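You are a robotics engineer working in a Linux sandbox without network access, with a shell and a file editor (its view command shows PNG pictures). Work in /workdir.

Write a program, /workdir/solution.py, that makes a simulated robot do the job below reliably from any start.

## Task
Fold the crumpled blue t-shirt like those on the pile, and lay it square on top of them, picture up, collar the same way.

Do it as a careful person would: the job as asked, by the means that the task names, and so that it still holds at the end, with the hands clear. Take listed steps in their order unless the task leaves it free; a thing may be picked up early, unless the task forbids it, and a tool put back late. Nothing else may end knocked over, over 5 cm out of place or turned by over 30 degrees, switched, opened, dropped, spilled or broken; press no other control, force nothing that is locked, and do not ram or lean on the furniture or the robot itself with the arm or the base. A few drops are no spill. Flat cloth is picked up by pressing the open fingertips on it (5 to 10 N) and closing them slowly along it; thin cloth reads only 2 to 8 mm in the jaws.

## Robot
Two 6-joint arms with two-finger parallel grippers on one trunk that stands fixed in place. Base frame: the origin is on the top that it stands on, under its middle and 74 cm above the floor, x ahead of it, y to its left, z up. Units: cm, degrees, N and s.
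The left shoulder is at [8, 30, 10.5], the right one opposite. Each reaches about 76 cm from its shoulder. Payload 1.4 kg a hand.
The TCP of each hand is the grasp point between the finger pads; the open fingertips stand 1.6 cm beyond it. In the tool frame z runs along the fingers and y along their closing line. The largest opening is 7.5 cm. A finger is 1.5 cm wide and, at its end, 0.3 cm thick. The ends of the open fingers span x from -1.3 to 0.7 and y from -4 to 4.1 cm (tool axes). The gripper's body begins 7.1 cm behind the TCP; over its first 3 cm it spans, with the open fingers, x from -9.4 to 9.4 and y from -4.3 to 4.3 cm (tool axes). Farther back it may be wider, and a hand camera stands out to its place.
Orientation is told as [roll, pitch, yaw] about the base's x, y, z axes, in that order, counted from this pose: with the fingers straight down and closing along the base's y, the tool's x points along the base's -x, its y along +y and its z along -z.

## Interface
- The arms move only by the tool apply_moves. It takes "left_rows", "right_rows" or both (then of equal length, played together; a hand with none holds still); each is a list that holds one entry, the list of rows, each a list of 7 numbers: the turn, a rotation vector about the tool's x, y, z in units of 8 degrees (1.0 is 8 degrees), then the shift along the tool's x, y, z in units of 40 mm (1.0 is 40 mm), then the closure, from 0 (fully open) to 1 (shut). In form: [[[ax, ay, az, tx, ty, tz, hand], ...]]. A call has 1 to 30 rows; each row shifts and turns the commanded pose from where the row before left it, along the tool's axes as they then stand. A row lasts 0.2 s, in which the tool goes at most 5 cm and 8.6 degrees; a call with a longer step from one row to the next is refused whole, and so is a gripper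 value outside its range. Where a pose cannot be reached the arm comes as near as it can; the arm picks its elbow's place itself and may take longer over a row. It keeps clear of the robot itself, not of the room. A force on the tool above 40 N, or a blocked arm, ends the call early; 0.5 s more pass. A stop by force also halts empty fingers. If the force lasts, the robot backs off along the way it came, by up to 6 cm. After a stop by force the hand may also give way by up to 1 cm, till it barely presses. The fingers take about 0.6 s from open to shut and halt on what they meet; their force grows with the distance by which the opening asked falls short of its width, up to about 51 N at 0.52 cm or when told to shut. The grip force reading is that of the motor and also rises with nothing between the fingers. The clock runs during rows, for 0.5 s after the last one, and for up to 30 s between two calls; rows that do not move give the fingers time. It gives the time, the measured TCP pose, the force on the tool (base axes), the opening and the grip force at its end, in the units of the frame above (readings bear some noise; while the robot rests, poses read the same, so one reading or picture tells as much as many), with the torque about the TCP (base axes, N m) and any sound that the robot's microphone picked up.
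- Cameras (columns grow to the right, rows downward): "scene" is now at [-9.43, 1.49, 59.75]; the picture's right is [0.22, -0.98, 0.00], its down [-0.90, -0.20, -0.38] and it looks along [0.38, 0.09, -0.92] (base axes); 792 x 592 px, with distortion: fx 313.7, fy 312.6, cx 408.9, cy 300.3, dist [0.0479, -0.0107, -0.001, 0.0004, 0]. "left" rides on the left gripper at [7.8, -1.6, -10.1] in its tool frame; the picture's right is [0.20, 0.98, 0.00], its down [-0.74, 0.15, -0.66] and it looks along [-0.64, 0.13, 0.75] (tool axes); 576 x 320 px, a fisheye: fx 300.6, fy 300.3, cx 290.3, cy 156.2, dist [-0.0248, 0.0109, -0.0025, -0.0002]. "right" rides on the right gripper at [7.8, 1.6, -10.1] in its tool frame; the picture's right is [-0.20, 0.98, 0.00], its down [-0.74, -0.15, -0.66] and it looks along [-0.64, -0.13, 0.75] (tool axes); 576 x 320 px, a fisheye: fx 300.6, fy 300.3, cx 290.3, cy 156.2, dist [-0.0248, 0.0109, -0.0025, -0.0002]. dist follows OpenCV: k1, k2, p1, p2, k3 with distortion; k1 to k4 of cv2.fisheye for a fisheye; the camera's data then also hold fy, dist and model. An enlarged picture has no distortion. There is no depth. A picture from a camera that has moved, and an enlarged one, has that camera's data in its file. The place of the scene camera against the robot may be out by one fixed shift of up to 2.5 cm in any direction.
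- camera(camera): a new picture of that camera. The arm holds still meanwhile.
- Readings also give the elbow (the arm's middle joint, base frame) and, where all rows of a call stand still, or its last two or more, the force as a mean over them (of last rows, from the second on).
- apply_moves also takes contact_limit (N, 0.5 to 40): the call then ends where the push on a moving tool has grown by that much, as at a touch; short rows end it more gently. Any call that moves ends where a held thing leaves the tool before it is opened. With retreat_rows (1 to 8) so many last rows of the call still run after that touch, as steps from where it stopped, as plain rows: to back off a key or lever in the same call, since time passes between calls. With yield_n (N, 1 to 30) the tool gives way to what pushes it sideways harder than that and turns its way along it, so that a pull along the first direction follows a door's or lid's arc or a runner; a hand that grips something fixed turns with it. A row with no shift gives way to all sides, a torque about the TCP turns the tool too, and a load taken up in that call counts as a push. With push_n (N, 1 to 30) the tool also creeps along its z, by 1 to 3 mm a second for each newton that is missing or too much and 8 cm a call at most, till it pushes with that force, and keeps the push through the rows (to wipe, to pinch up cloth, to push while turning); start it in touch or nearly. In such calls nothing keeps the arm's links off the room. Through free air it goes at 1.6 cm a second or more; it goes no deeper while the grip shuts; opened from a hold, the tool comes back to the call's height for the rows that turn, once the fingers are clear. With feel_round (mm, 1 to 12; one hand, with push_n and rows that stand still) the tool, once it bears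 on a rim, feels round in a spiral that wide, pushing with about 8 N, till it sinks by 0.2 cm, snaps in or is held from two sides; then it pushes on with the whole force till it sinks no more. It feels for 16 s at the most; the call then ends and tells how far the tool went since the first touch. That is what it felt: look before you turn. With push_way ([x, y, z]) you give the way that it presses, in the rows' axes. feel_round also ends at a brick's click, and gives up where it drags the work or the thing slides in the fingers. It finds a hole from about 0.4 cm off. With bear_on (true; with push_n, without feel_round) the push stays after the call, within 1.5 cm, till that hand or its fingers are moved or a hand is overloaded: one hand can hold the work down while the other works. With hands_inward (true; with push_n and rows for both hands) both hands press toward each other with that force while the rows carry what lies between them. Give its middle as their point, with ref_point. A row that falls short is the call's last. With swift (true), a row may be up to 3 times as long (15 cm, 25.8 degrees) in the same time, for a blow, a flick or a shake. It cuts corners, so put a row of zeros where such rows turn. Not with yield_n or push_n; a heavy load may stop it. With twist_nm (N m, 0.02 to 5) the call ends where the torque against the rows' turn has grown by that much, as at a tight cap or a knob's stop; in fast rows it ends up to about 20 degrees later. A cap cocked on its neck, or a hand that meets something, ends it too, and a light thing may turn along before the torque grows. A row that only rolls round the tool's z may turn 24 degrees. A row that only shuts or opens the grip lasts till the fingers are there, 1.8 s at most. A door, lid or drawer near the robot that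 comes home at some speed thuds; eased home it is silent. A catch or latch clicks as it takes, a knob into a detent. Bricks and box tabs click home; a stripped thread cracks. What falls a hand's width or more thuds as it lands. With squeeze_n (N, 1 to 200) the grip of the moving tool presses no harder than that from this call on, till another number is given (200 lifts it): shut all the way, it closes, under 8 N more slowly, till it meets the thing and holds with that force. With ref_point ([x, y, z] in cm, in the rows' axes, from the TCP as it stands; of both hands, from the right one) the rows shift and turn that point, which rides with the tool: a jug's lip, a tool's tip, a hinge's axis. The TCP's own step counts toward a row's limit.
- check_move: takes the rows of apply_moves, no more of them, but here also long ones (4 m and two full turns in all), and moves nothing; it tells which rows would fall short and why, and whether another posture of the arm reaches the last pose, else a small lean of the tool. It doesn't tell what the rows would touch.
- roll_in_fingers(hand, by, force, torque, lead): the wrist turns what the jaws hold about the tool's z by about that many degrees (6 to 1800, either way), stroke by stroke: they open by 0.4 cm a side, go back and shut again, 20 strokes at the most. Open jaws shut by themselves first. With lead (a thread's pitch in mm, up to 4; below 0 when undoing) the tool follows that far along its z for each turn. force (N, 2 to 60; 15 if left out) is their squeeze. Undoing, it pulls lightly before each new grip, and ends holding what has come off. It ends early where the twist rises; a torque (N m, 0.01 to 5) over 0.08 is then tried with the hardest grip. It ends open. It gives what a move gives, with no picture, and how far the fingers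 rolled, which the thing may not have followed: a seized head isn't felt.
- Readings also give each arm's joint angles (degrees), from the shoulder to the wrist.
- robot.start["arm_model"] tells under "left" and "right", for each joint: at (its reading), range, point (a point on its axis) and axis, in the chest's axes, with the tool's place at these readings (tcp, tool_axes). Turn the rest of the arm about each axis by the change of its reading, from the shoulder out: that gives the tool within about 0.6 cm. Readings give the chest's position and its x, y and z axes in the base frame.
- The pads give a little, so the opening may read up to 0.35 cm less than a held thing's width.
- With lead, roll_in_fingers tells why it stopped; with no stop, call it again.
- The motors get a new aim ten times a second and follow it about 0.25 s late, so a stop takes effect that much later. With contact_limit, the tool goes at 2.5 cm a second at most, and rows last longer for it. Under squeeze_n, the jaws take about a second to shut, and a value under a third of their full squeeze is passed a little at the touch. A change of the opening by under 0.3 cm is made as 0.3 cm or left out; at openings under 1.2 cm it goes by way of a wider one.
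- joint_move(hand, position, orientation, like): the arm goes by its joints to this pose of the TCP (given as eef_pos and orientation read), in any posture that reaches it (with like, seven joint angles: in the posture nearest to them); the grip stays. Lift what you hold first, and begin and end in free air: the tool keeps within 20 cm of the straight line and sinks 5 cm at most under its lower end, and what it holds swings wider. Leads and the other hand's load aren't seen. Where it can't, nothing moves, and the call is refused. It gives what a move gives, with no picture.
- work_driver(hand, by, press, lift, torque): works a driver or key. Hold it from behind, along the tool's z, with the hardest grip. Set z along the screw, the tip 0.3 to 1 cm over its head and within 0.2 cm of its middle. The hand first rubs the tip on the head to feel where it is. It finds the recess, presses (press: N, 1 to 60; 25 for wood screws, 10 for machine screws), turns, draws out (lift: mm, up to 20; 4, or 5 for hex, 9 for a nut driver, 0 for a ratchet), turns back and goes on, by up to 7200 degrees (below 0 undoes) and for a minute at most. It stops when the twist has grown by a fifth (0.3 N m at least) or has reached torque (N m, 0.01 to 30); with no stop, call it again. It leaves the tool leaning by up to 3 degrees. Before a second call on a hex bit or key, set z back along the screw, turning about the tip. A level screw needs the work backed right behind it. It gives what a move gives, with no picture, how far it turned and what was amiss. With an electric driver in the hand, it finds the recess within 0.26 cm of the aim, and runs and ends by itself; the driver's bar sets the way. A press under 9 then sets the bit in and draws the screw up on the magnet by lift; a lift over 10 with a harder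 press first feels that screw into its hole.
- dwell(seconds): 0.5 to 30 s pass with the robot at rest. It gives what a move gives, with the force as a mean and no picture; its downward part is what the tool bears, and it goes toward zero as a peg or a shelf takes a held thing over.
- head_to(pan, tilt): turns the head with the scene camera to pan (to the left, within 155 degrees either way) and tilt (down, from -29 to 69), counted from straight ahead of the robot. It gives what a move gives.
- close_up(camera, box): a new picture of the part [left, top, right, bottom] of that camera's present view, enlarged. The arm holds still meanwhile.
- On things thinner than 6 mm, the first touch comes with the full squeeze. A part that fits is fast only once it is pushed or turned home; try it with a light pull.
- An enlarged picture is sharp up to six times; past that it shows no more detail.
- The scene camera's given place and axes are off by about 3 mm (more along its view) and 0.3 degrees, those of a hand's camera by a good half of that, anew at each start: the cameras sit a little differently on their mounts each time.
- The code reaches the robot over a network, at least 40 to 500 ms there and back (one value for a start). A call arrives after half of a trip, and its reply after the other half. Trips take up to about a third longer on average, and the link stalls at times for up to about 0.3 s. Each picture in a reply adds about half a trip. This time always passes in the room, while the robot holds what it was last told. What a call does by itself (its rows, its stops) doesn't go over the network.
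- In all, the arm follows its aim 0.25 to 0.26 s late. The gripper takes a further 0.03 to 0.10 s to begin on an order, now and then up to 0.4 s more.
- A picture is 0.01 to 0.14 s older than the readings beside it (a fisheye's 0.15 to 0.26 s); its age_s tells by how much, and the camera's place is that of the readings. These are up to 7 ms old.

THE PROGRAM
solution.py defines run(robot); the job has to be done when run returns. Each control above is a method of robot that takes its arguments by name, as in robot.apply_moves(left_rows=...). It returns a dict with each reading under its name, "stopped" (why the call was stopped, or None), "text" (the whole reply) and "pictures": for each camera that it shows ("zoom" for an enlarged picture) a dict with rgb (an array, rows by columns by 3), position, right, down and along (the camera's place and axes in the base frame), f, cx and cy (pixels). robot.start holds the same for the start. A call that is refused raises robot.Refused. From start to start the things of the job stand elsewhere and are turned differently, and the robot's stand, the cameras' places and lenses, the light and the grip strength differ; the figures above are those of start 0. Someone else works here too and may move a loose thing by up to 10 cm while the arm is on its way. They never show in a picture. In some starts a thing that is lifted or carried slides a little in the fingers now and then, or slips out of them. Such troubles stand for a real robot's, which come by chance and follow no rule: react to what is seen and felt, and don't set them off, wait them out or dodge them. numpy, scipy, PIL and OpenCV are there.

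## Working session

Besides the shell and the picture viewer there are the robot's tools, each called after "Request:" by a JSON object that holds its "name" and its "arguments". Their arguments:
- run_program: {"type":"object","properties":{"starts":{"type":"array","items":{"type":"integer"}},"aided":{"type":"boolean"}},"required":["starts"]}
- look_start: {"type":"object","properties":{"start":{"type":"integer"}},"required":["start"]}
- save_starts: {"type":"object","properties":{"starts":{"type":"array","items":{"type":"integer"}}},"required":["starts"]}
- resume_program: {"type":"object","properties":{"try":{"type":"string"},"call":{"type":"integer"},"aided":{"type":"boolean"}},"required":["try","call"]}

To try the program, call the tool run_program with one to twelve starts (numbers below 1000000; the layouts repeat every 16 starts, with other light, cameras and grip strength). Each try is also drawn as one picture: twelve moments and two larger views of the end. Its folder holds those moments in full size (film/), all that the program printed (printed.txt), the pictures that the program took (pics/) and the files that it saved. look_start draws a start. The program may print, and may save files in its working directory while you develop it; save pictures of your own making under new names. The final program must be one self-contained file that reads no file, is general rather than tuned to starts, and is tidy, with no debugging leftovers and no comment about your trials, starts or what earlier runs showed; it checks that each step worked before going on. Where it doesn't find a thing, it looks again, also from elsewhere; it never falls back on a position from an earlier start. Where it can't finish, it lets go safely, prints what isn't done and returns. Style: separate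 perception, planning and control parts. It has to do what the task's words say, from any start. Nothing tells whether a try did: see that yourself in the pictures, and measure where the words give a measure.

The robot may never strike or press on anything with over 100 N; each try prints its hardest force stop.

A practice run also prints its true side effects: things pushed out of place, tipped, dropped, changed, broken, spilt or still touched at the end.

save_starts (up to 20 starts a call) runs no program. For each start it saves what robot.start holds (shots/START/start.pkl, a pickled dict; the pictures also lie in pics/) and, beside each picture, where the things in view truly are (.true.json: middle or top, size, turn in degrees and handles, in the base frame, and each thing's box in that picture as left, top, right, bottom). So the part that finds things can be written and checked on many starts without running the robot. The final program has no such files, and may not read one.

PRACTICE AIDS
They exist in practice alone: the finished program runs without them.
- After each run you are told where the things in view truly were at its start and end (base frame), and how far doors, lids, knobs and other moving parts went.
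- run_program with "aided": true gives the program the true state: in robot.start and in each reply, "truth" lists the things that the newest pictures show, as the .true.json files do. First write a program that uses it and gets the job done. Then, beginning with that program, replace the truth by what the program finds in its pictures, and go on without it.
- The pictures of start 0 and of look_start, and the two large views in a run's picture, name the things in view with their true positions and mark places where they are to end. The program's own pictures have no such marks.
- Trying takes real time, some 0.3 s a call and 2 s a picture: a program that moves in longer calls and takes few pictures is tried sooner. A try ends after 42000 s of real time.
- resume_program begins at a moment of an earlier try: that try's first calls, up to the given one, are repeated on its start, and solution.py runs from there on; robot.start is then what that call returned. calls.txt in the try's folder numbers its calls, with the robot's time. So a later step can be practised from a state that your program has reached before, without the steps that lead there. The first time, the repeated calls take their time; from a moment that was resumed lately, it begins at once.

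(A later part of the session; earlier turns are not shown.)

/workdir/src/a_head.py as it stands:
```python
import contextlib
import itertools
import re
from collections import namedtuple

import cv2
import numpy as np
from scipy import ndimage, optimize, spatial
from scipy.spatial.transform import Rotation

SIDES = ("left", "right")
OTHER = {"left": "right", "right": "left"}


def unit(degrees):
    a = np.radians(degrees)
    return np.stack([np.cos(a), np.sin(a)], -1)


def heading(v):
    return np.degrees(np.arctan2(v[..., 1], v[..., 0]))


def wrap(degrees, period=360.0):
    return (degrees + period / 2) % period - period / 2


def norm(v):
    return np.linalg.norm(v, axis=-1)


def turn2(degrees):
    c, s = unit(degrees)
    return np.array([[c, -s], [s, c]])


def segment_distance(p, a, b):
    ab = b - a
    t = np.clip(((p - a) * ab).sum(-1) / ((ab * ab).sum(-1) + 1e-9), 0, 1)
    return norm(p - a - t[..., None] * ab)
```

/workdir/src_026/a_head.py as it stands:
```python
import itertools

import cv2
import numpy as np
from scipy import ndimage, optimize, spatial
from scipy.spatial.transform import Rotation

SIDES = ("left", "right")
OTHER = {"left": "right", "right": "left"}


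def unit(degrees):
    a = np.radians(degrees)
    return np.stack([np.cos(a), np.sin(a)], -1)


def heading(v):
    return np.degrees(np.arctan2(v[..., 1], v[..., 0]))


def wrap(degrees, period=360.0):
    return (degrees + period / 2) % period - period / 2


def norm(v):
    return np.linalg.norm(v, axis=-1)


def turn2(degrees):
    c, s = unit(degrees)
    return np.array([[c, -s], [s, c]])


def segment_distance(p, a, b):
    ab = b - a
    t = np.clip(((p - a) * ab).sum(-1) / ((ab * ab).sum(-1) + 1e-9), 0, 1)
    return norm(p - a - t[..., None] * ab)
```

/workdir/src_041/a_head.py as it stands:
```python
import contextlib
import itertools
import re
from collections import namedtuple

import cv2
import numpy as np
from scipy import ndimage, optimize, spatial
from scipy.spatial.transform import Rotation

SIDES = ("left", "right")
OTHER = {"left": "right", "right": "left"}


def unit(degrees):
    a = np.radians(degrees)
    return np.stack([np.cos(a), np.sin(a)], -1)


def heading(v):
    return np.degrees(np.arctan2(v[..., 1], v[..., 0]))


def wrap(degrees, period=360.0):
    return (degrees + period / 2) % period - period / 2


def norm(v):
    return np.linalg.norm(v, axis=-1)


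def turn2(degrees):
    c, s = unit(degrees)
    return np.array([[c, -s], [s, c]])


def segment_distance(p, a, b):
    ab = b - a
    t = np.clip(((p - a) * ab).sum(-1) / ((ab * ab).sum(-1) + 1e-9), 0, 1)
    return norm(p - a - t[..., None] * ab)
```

View /workdir/pics/t.png

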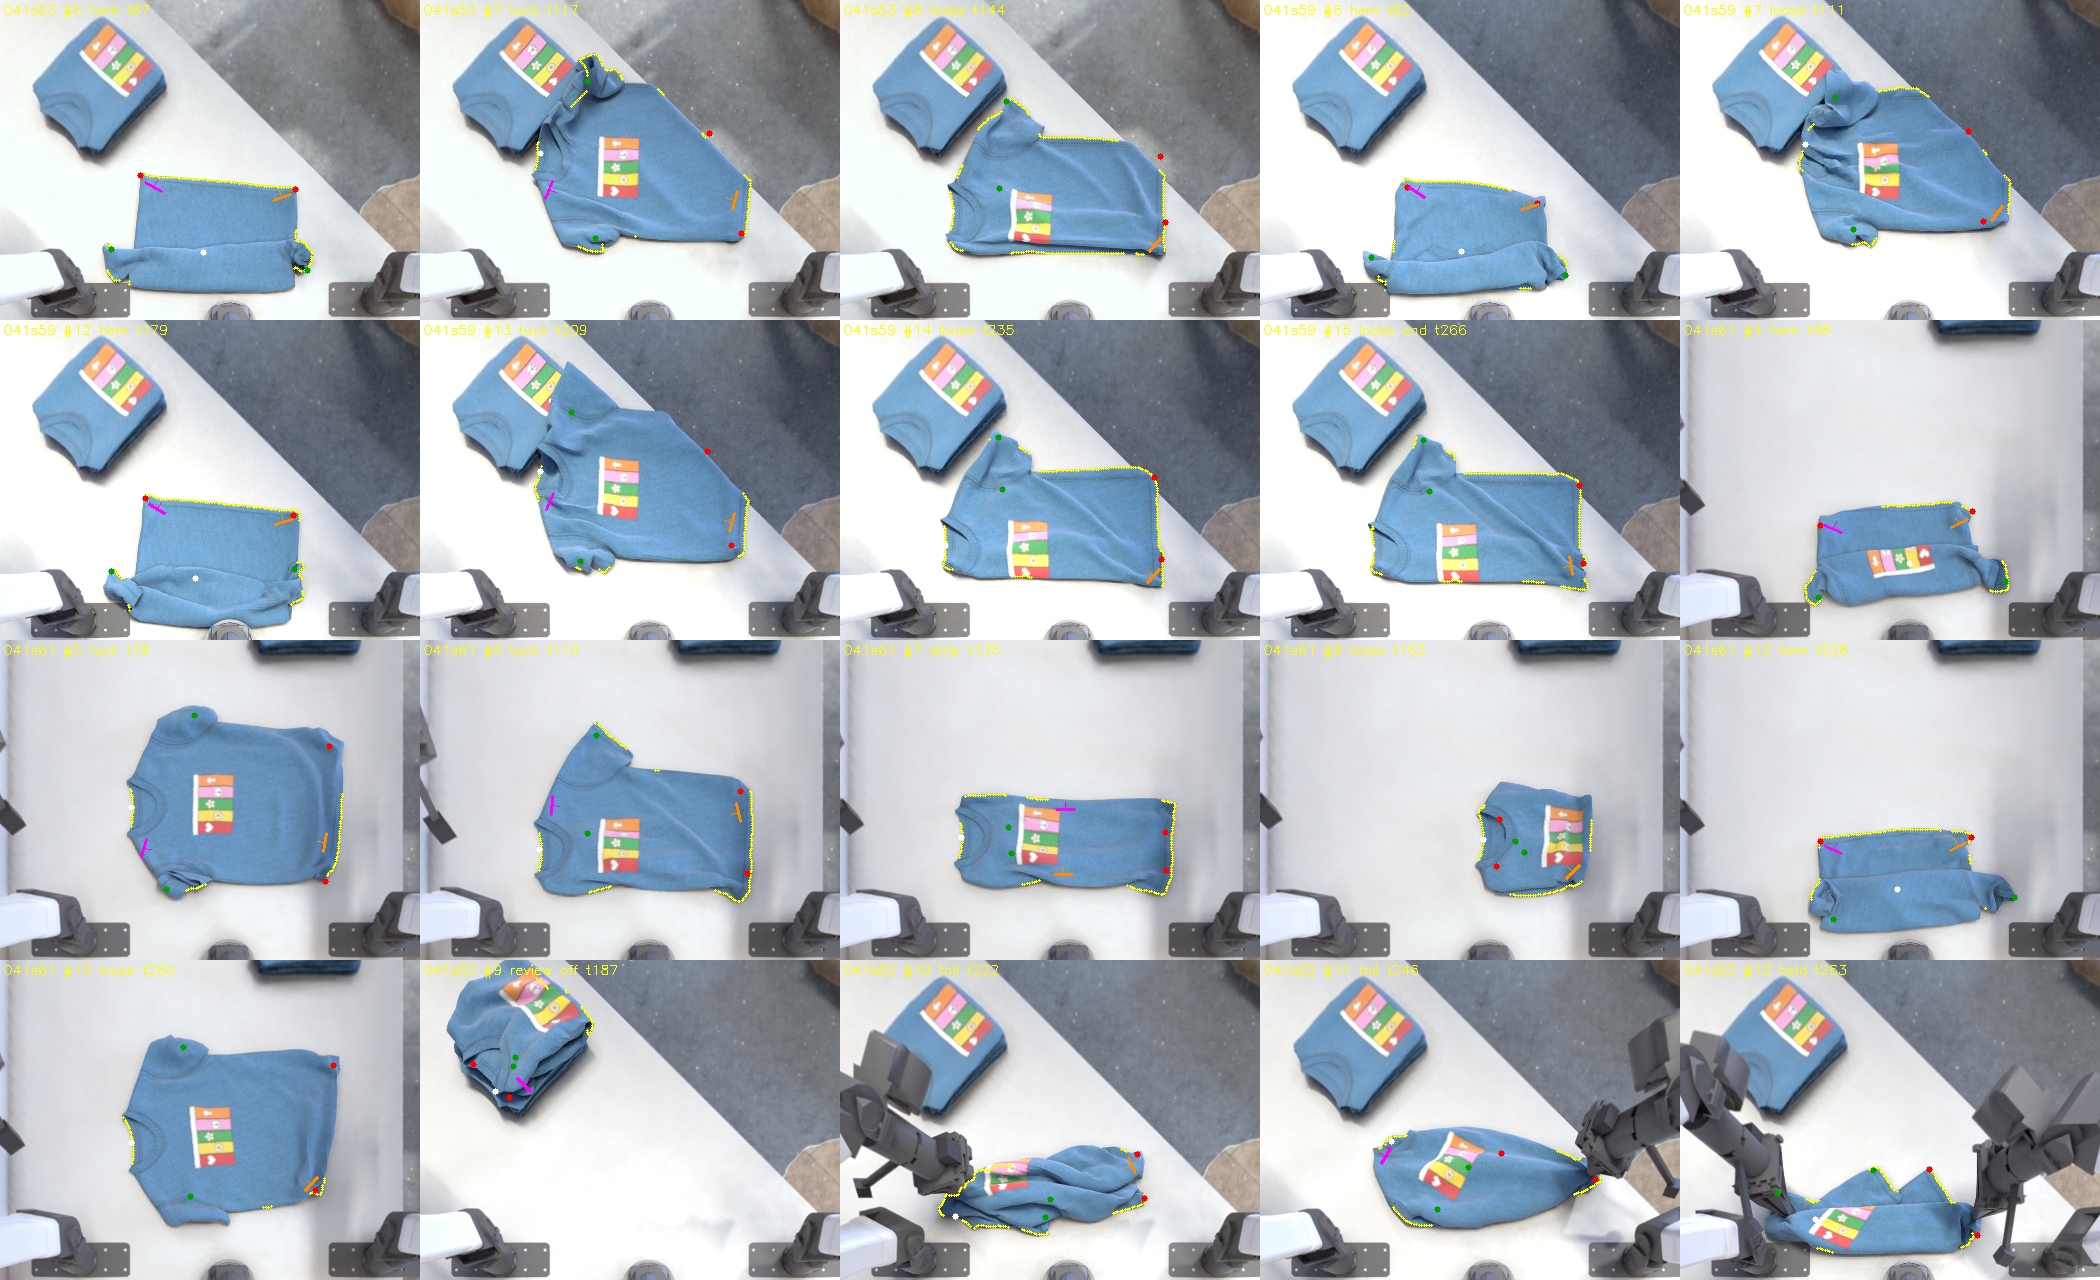

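```bash
cd /workdir; ls; wc -l src/*.py dev/*.py dev/*.sh; cat dev/mk.sh; cat dev/x.py; cat dev/devtools.py
```

```text
__pycache__
dev
pics
runs
shots
solution.py
src
src_026
src_030
src_035
src_037
src_038
src_039
src_040
src_041
src_old
start0
    42 src/a_head.py
   204 src/b_view.py
   188 src/c_shirt.py
   171 src/d_motion.py
   228 src/d_steps.py
   257 src/e_control.py
   281 src/g_job.py
     9 dev/at.py
   120 dev/base.py
    84 dev/devtools.py
    20 dev/e1.py
    11 dev/e10.py
    45 dev/e11.py
     9 dev/e12.py
     6 dev/e13.py
    14 dev/e14.py
     9 dev/e15.py
    13 dev/e16.py
    12 dev/e17.py
    37 dev/e2.py
    29 dev/e3.py
    12 dev/e4.py
     6 dev/e5.py
     8 dev/e6.py
    11 dev/e7.py
     9 dev/e8.py
    14 dev/e9.py
     7 dev/ed.py
    10 dev/fakeroom.py
    30 dev/fitcol.py
    34 dev/fitcol2.py
    35 dev/fitcol3.py
    35 dev/geo.py
    14 dev/heap.py
    16 dev/hemfeat.py
    10 dev/hemnow.py
    26 dev/kin.py
   146 dev/lib.py
   332 dev/lib2.py
    16 dev/lines.py
    23 dev/m3.py
    37 dev/mock.py
    16 dev/mont.py
    15 dev/per.py
    22 dev/pk.py
    13 dev/pl.py
     9 dev/res.py
    47 dev/see.py
    19 dev/shape.py
    18 dev/st.py
    19 dev/tr.py
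    13 dev/tv.py
    22 dev/widths.py
     3 dev/x.py
     4 dev/y.py
    27 dev/zoom.py
     8 dev/both.sh
     2 dev/lg.sh
    13 dev/mk.sh
     3 dev/show.sh
     2 dev/sum.sh
     8 dev/wr.sh
  2903 total
#!/bin/bash
# mk.sh limit [extra.py] [try]
cd /workdir/dev
{ cat ../src/a_head.py ../src/b_view.py ../src/c_shirt.py ../src/d_motion.py ../src/d_steps.py ../src/e_control.py ../src/g_job.py devtools.py; echo "STEPS = 40"; echo "LIMIT = $1"
if [ -n "$3" ]; then echo "STATES = {"; cat ../runs/$3/states.txt; echo "}"
python3 - <<PY
import pickle,numpy as np,glob
n="$3".split('_')[1]
f=sorted(glob.glob('../runs/$3/look01.pkl'))[0]
print("OLD_PILE =", {k:(v.tolist() if isinstance(v,np.ndarray) else float(v)) for k,v in pickle.load(open(f,'rb'))['pile'].items()})
print("OLD_EDGE =", pickle.load(open(f,'rb'))['edge'].tolist())
PY
fi; if [ -n "$2" ]; then cat $2; fi; } > ../solution.py; python3 -m py_compile ../solution.py; date
def snap(job):
    job.hands.robot.camera(camera="right"); job.hands.robot.camera(camera="left")
P["force"] = "forced"
import time, json, pickle
np.set_printoptions(precision=1, suppress=True, linewidth=220)
T0 = time.time()
def log(*a):
    with open("log.txt", "a") as f: print(*a, file=f)
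def truth(h):
    t = h.reading.get('truth')
    if t:
        t = t['things'] if isinstance(t, dict) else t
        x = [x for x in t if x['name'] == 'blue t-shirt']
        if x: h.sh = x[0]
    return getattr(h, 'sh', None)
def trace(h):
    import traceback
    a = h.reading
    names = [f.name for f in traceback.extract_stack()[:-2] if f.filename.endswith('solution.py')][-2:]
    L = f"[{'>'.join(names)}] t={a['t']} w={time.time()-T0:.0f} " + (f"STOP {a['stopped']} " if a['stopped'] else "")
    for k in SIDES:
        L += f"| {k[0]} {h.position(k)} e{h.position(k) - h.pose[k][:3]} a{h.pose[k][3:6].round().astype(int)} F{a[k + '_force'][2]} w{a[k + '_gripper_width']} "
    x = truth(h)
    if x: L += f"\n      H{x['own_corners'][:2]} S{x['own_corners'][2:]} N{x['neck']} open {x['lies_open']} top {x['top_z']}".replace(", ", ",")
    log(L)
    extra = [l for l in a["text"].split("\n") if not l.startswith(("t:", "left_", "right_", "chest", "head pan", "left joints allow", "right joints allow"))]
    if any(extra): log("   TEXT", extra, a.get("left_joint angles"), a.get("right_joint angles"))
    with open("states.txt", "a") as f: print(repr(str(a["t"])), ":", {k: h.pose[k].round(4).tolist() for k in SIDES}, ",", file=f)
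def audit(h, paths):
    n = len(next(iter(paths.values())))
    tr = h.planner.trouble({k: paths.get(k, np.tile(h.pose[k], (n, 1))) for k in SIDES})
    if tr.max() > 0.6: log(f"   audit trouble {tr.max():.1f} at row {tr.argmax()} of {n}")
def restore(job):
    h = job.hands; st = globals().get("STATES", {})
    ts = [t for t in st if float(t) <= h.reading.get("t", 0) + 1e-6]
    if ts:
        t = max(ts, key=float)
        for k in SIDES:
            h.pose[k] = np.array(st[t][k])
            if globals().get("OLD_TCP"): h.pose[k][:3] += TIP * tool_axes(h.pose[k][3:6])[:, 2]
        log("state restored", t)
    if "OLD_PILE" in globals():
        old = Pile.__new__(Pile); old.__dict__.update({k: np.array(v) if isinstance(v, list) else v for k, v in OLD_PILE.items()})
        real = find_pile
        globals()["find_pile"] = lambda view, known=None: real(view, known or old) or old
        init = Table.__init__
        def patched(self, picture): init(self, picture); self.edge = np.array(OLD_EDGE)
        Table.__init__ = patched
    shoot = job.eye.shoot
    def spy(low, high):
        job.last = getattr(job, 'last', [])[-1:] + [(shoot(low, high), low, high)]; return job.last[-1][0]
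    job.eye.shoot = spy
COUNT = [0]
class Done(Exception): pass
run0 = run
def run(robot):
    try: run0(robot)
    except Done: pass
def keep(job, sight):
    job.sight = sight; COUNT[0] += 1
    pickle.dump(dict(pics=job.last, white=job.room.table.white, edge=job.room.table.edge, pile=vars(job.room.pile), truth=truth(job.hands), t=job.hands.reading['t'], ends=getattr(job, 'ends', None)), open(f"look{COUNT[0]:02d}.pkl", "wb"))
def mark(job, label, grasps, sight=None):
    log("==", COUNT[0], label, {k: (np.asarray(g[0]), np.asarray(g[1])) for k, g in grasps.items()}, "t", job.hands.reading['t'])
    if label in P.get("stop", ()): raise Done()
    with open("marks.txt", "a") as f: print(json.dumps([COUNT[0], label, {k: [*map(float, g[0]), *map(float, g[1])] for k, g in grasps.items()}]), file=f)
def enough(job): return job.hands.reading['t'] - job.hands.robot.start.get('t', 0) > LIMIT

def snap(job):
    if P.get("snap", 1):
        xy = (job.hands.pose["left"][:2] + job.hands.pose["right"][:2]) / 2
        job.hands.robot.camera(camera="scene")
P = dict(vroll=10, roll=[(9, 16.8), (2, 17.2), (-4.5, 15.6), (-10.5, 11), (-14.5, 5.5), (-17, 2.5)], out=25.5, rcl=10, waist=-0.1, half=5.5, along=4.2, deeper=0.5, press=dict(left=0.9, right=0.45), slant=dict(left=22, right=28), low=1.5, widen=0.25, shift=np.array([0.15, 0.0]), slide=dict(left=np.zeros(2), right=np.array([0.3, 0.2])), unclamp=dict(right=[(0, 0, 1.5), (0, 0, 3), (0.5, 0, 3.5), (3.5, 0.1, 3.5), (5.5, 1, 3.5)], left=[(0.7, 0, 1.5), (1.6, 0, 3), (3.2, 0.1, 3), (4.5, 0.6, 3), (6.5, 1.0, 3)]), near=(6.9, 7.6), far=(7.5, 8.4), slack=(14, 11, 24), topen=4.6, taway=1.5, tstretch=0.8, tuck1=[(30.5, 33), (25.5, 21.5), (9, 4.5), (4.5, 2.0), (0.5, 1.2)], tuck2=[(14, 15.5), (6.5, 4.6), (3, 2.0), (-1.0, 1.2)], inset=2.2, rlean=42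, llean=-10, open=7.0, vcarry=16, vlay=11, release=3.0, stretch=0.8, snap=0, force=None)

def inspect(job):
    h, pile = job.hands, job.room.pile
    u, v = pile.axes.T
    t = truth(h)
    if t: log("RESULT corners", ((np.array(t["corners"])[:, :2] - pile.centre) @ pile.axes).tolist(), "top", t["top_z"], t)
    job.eye.shoot(pile.centre - 15, pile.centre + 15)
    if not P.get("inspect", 1): return
    try:
        h.move({"right": [goal(pile.centre - 19 * u - 4 * v, 9, (pile.up - 90, 35, 0), 7.5)]}); h.robot.camera(camera="right")
        h.move({"right": [goal(pile.centre - 22 * v - 6 * u, 12, (pile.up - 30, 25, 0))]}); h.robot.camera(camera="right")
        h.park(["right"])
        h.move({"left": [goal(pile.centre + 19 * v - 2 * u, 10, (pile.up - 175, 25, 0), 7.5)]}); h.robot.camera(camera="left")
        h.park(["left"])
    except Setback as e: log("inspect", e)
```

```bash
cd /workdir; cat src/a_head.py src/b_view.py
```

```text
import contextlib
import itertools
import re
from collections import namedtuple

import cv2
import numpy as np
from scipy import ndimage, optimize, spatial
from scipy.spatial.transform import Rotation

SIDES = ("left", "right")
OTHER = {"left": "right", "right": "left"}


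def unit(degrees):
    a = np.radians(degrees)
    return np.stack([np.cos(a), np.sin(a)], -1)


def heading(v):
    return np.degrees(np.arctan2(v[..., 1], v[..., 0]))


def wrap(degrees, period=360.0):
    return (degrees + period / 2) % period - period / 2


def norm(v):
    return np.linalg.norm(v, axis=-1)


def turn2(degrees):
    c, s = unit(degrees)
    return np.array([[c, -s], [s, c]])


def segment_distance(p, a, b):
    ab = b - a
    t = np.clip(((p - a) * ab).sum(-1) / ((ab * ab).sum(-1) + 1e-9), 0, 1)
    return norm(p - a - t[..., None] * ab)


# ======================================================================
# Perception: pictures, table and pile
# ======================================================================

PRINT_SIZE = np.array([12.4, 8.3])
PRINT_HUES = ((355, 12), (47, 12), (135, 30), (322, 18), (21, 12))
FOLDED_HEIGHT = 2.1
FRESH_HEIGHT = 3.0
ROUNDED_EDGE = 1.0


def project(picture, points):
    offset = points - picture["position"]
    depth = np.maximum(offset @ picture["along"], 1e-3)
    return np.stack([picture["cx"] + picture["f"] * (offset @ picture["right"]) / depth,
                     picture["cy"] + picture["f"] * (offset @ picture["down"]) / depth], -1)


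def raised(xy, z):
    return np.concatenate([xy, np.full(np.shape(xy)[:-1] + (1,), z)], -1)


def sample(image, index):
    return ndimage.map_coordinates(image, np.moveaxis(index, -1, 0), order=1, mode="nearest")


def disc(radius):
    return cv2.getStructuringElement(cv2.MORPH_ELLIPSE, (2 * max(1, round(radius)) + 1,) * 2)


def morph(mask, operation, radius):
    return cv2.morphologyEx(mask.astype(np.uint8), operation, disc(radius)) > 0


def blobs(mask, least):
    """The connected parts of a mask that have so many pixels, the largest first."""
    labels, _ = ndimage.label(mask)
    sizes = np.bincount(labels.ravel())
    return [labels == k for k in np.argsort(-sizes) if k and sizes[k] >= least]


def camera_shift(picture):
    """The error of the camera's given place, from the inner ends of the arms' foot plates."""
    grey = cv2.GaussianBlur(np.log(picture["rgb"].mean(2).astype(np.float32) + 20), (0, 0), 1.2)
    along, across = np.linspace(20.8, 24.5, 6), np.linspace(3.5, 8.5, 12)
    edge = [(2.5, y, 0.0, -1, 0) for y in along] + [(9.5, y, 0.4, 1, 0) for y in along] + [(x, 20.0, 0.0, 0, -1) for x in across]
    edge = np.vstack([edge, np.array(edge) * [1, -1, 1, 1, -1]])
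    points, normals = edge[:, :3], raised(edge[:, 3:], 0.0)

    def contrast(shift, reach):
        outer, inner = (sample(grey, project(picture, points + k * reach * normals - shift[..., None, :])[..., ::-1]) for k in (1, -1))
        return np.minimum(outer - inner, 1.0).mean(-1)

    best = np.zeros(3)
    for span, reach in ((3.6, 0.35), (0.6, 0.1)):
        steps = np.linspace(-span, span, 25)
        shifts = best + np.stack(np.meshgrid(steps, steps, steps), -1).reshape(-1, 3)
        best = shifts[contrast(shifts, reach).argmax()]
    return best if contrast(best, 0.3) > 0.4 else None


def rectify(picture, low, high, scale, z):
    """The picture as if taken from straight above the level z: the places of its pixels and their colours."""
    xy = np.asarray(low, float) + np.moveaxis(np.indices((np.subtract(high, low) * scale).astype(int)), 0, -1) / scale
    pixels = project(picture, raised(xy, z)).astype(np.float32)
    smooth = cv2.GaussianBlur(picture["rgb"].astype(np.float32), (0, 0), 0.7)
    return xy, cv2.remap(smooth, pixels[..., 0], pixels[..., 1], cv2.INTER_LINEAR)


class Table:
    """The colour of the table's top and its free edge."""

    LOW, HIGH = np.array([15.0, -40.0]), np.array([75.0, 38.0])

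    def __init__(self, picture):
        xy, rgb = rectify(picture, self.LOW, self.HIGH, 4, 0.0)
        near = norm(xy - [15, 0]) < 22
        light = rgb.sum(-1) >= 0.72 * np.percentile(rgb[near].sum(-1), 95)
        self.white = np.median(rgb[near & light], 0)
        lightness = cv2.GaussianBlur((rgb / self.white).min(-1), (0, 0), 1.0)
        slope = np.stack(np.gradient(np.log(lightness + 0.1)), -1)
        rim = (norm(slope) > 0.03) & (ndimage.maximum_filter(lightness, 7) > 0.55) & (ndimage.minimum_filter(rgb.sum(-1), 9) > 0)
        points, outward, weight = xy[rim], heading(-slope[rim]), np.minimum(norm(slope[rim]), 0.15)

        def longest(facing):
            chosen = np.abs(wrap(outward - facing)) < 12
            votes, offsets = np.histogram(points[chosen] @ unit(facing), np.arange(5, 90, 0.1), weights=weight[chosen])
            votes = ndimage.gaussian_filter1d(votes.astype(float), 3)
            return votes.max(), facing, offsets[votes.argmax()] + 0.05

        _, facing, offset = max(longest(facing) for facing in np.arange(-180, 180, 0.5))
        self.edge = np.r_[unit(facing), -offset]

    def margin(self, xy):
        """How far inside of the free edge these places are."""
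        return -(xy @ self.edge[:2] + self.edge[2])


class TopView:
    """Colours, against the table's own, as seen from straight above. The first index runs along x, the second along y."""

    def __init__(self, picture, table, low, high, scale, z):
        self.low, self.scale, self.z, self.eye = np.array(low, float), scale, z, picture["position"]
        self.xy, rgb = rectify(picture, low, high, scale, z)
        self.colour = (rgb / table.white).astype(np.float32)
        self.hue, self.saturation, self.value = np.moveaxis(cv2.cvtColor(self.colour, cv2.COLOR_RGB2HSV), -1, 0)
        red, green, blue = np.moveaxis(cv2.GaussianBlur(self.colour, (0, 0), 0.08 * scale), -1, 0)
        self.blue = morph((blue > 1.58 * red + 0.005) & (green > 1.22 * red) & (blue > 1.12 * green), cv2.MORPH_OPEN, 0.2 * scale)
        dyed = (self.saturation > 0.3) & (self.value > 0.25) & ~self.blue & (table.margin(self.xy) > 0.5)
        self.dyed = morph(dyed & (ndimage.distance_transform_edt(~self.blue) < 6 * scale), cv2.MORPH_OPEN, 0.3 * scale)
        bar = morph(self.dyed, cv2.MORPH_DILATE, 2 * scale) & morph(self.blue | self.dyed, cv2.MORPH_CLOSE, 1.2 * scale)
        self.cloth = ndimage.binary_fill_holes(self.blue | self.dyed | bar)

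    def at(self, image, xy):
        return sample(image.astype(np.float32), (xy - self.low) * self.scale)

    def on_level(self, xy, z):
        """Where the things that show at xy stand, if they are at the height z."""
        return self.eye[:2] + (xy - self.eye[:2]) * (self.eye[2] - z) / (self.eye[2] - self.z)

    def patches(self, mask, area):
        return blobs(mask, area * self.scale ** 2)


class Print:
    """What shows of the picture on a shirt: five stripes, red at the left as the collar points up."""

    def __init__(self, view, cloth):
        stripes = [cloth & ~view.blue & (view.saturation > 0.25) & (view.value > 0.25) & (np.abs(wrap(view.hue - hue)) < reach)
                   for hue, reach in PRINT_HUES]
        stripes = [morph(stripe, cv2.MORPH_OPEN, 0.2 * view.scale) for stripe in stripes]
        self.stripes = {k: view.xy[s].mean(0) for k, s in enumerate(stripes) if s.sum() > 1.5 * view.scale ** 2}
        self.up = self.centre = None
        self.whole = False
        if len(self.stripes) < 2:
            return
        self.up = float(heading(np.polyfit(list(self.stripes), np.array(list(self.stripes.values())), 1)[0])) + 90
        patch = blobs(morph(cloth & ~view.blue, cv2.MORPH_OPEN, 0.4 * view.scale), 0)
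        if not patch:
            return
        points = view.xy[max(patch, key=lambda part: (part & np.any(stripes, 0)).sum())]
        self.centre, self.area = points.mean(0), len(points) / view.scale ** 2
        self.whole = len(self.stripes) >= 4 and self.area > 0.7 * PRINT_SIZE.prod()
        if self.whole:
            self.up += min(np.arange(-10, 10, 0.25), key=lambda a: self.extent(points, self.up + a).prod())
        self.size = self.extent(points, self.up)

    @staticmethod
    def extent(points, up):
        return np.ptp(np.percentile(points @ turn2(up - 90), [2, 98], axis=0), axis=0) / 0.96


class Pile:
    """The stack of folded shirts: the middle of its top, its size and height, and the heading of its collar."""

    def __init__(self, view, cloth, picture):
        self.up, self.axes = picture.up, turn2(picture.up - 90)
        rise = view.z + (view.eye[2] - view.z) * (1 - PRINT_SIZE[0] / picture.size[0])
        self.height = FOLDED_HEIGHT * max(1, round(rise / FOLDED_HEIGHT))
        foot, top = (view.on_level(view.xy[cloth], z) @ self.axes for z in (0.5, self.height - 0.7))
        low = np.maximum(*(np.percentile(points, 0.3, axis=0) for points in (foot, top)))
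        high = np.minimum(*(np.percentile(points, 99.7, axis=0) for points in (foot, top)))
        self.print_centre = view.on_level(picture.centre, self.height)
        middle = (low + high) / 2
        middle[0] = (middle[0] + self.print_centre @ self.axes[:, 0]) / 2
        self.centre, self.size = self.axes @ middle, high - low + 2 * ROUNDED_EDGE
        self.shadow = spatial.ConvexHull(view.on_level(view.xy[cloth], 0.0)).equations

    def distance(self, xy):
        """How far outside of the pile's foot these places are."""
        beyond = np.abs((xy - self.centre) @ self.axes) - self.size / 2
        return norm(np.maximum(beyond, 0)) + np.minimum(beyond.max(-1), 0)

    def hides(self, xy, reach):
        """Whether the pile shows at these places of the table's top, or within reach of them."""
        return (xy @ self.shadow[:, :2].T + self.shadow[:, 2]).max(-1) < reach


def find_pile(view, known=None):
    """The small patch of cloth that shows its whole print; if the pile is known, one that lies near its last place."""
    for cloth in view.patches(view.cloth, 250):
        picture = Print(view, cloth)
        if picture.whole:
            pile = Pile(view, cloth, picture)
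            if pile.size.max() < 27 and pile.size[0] < 0.92 * pile.size[1] and (known is None or norm(pile.centre - known.centre) < 14):
                return pile
    return None


class Room:
    """What the arms have to keep clear of. A wall is reckoned with behind the table."""

    TABLE_DEPTH = 75.0

    def __init__(self):
        self.table = self.pile = None

    def floor(self, xy):
        if self.pile is None:
            return np.zeros(np.shape(xy)[:-1])
        return self.pile.height * np.clip(1 - self.pile.distance(xy) / 1.5, 0, 1)

    def wall_distance(self, xy):
        return self.TABLE_DEPTH - (self.table.margin(xy) if self.table else 0 * xy[..., 0])
```

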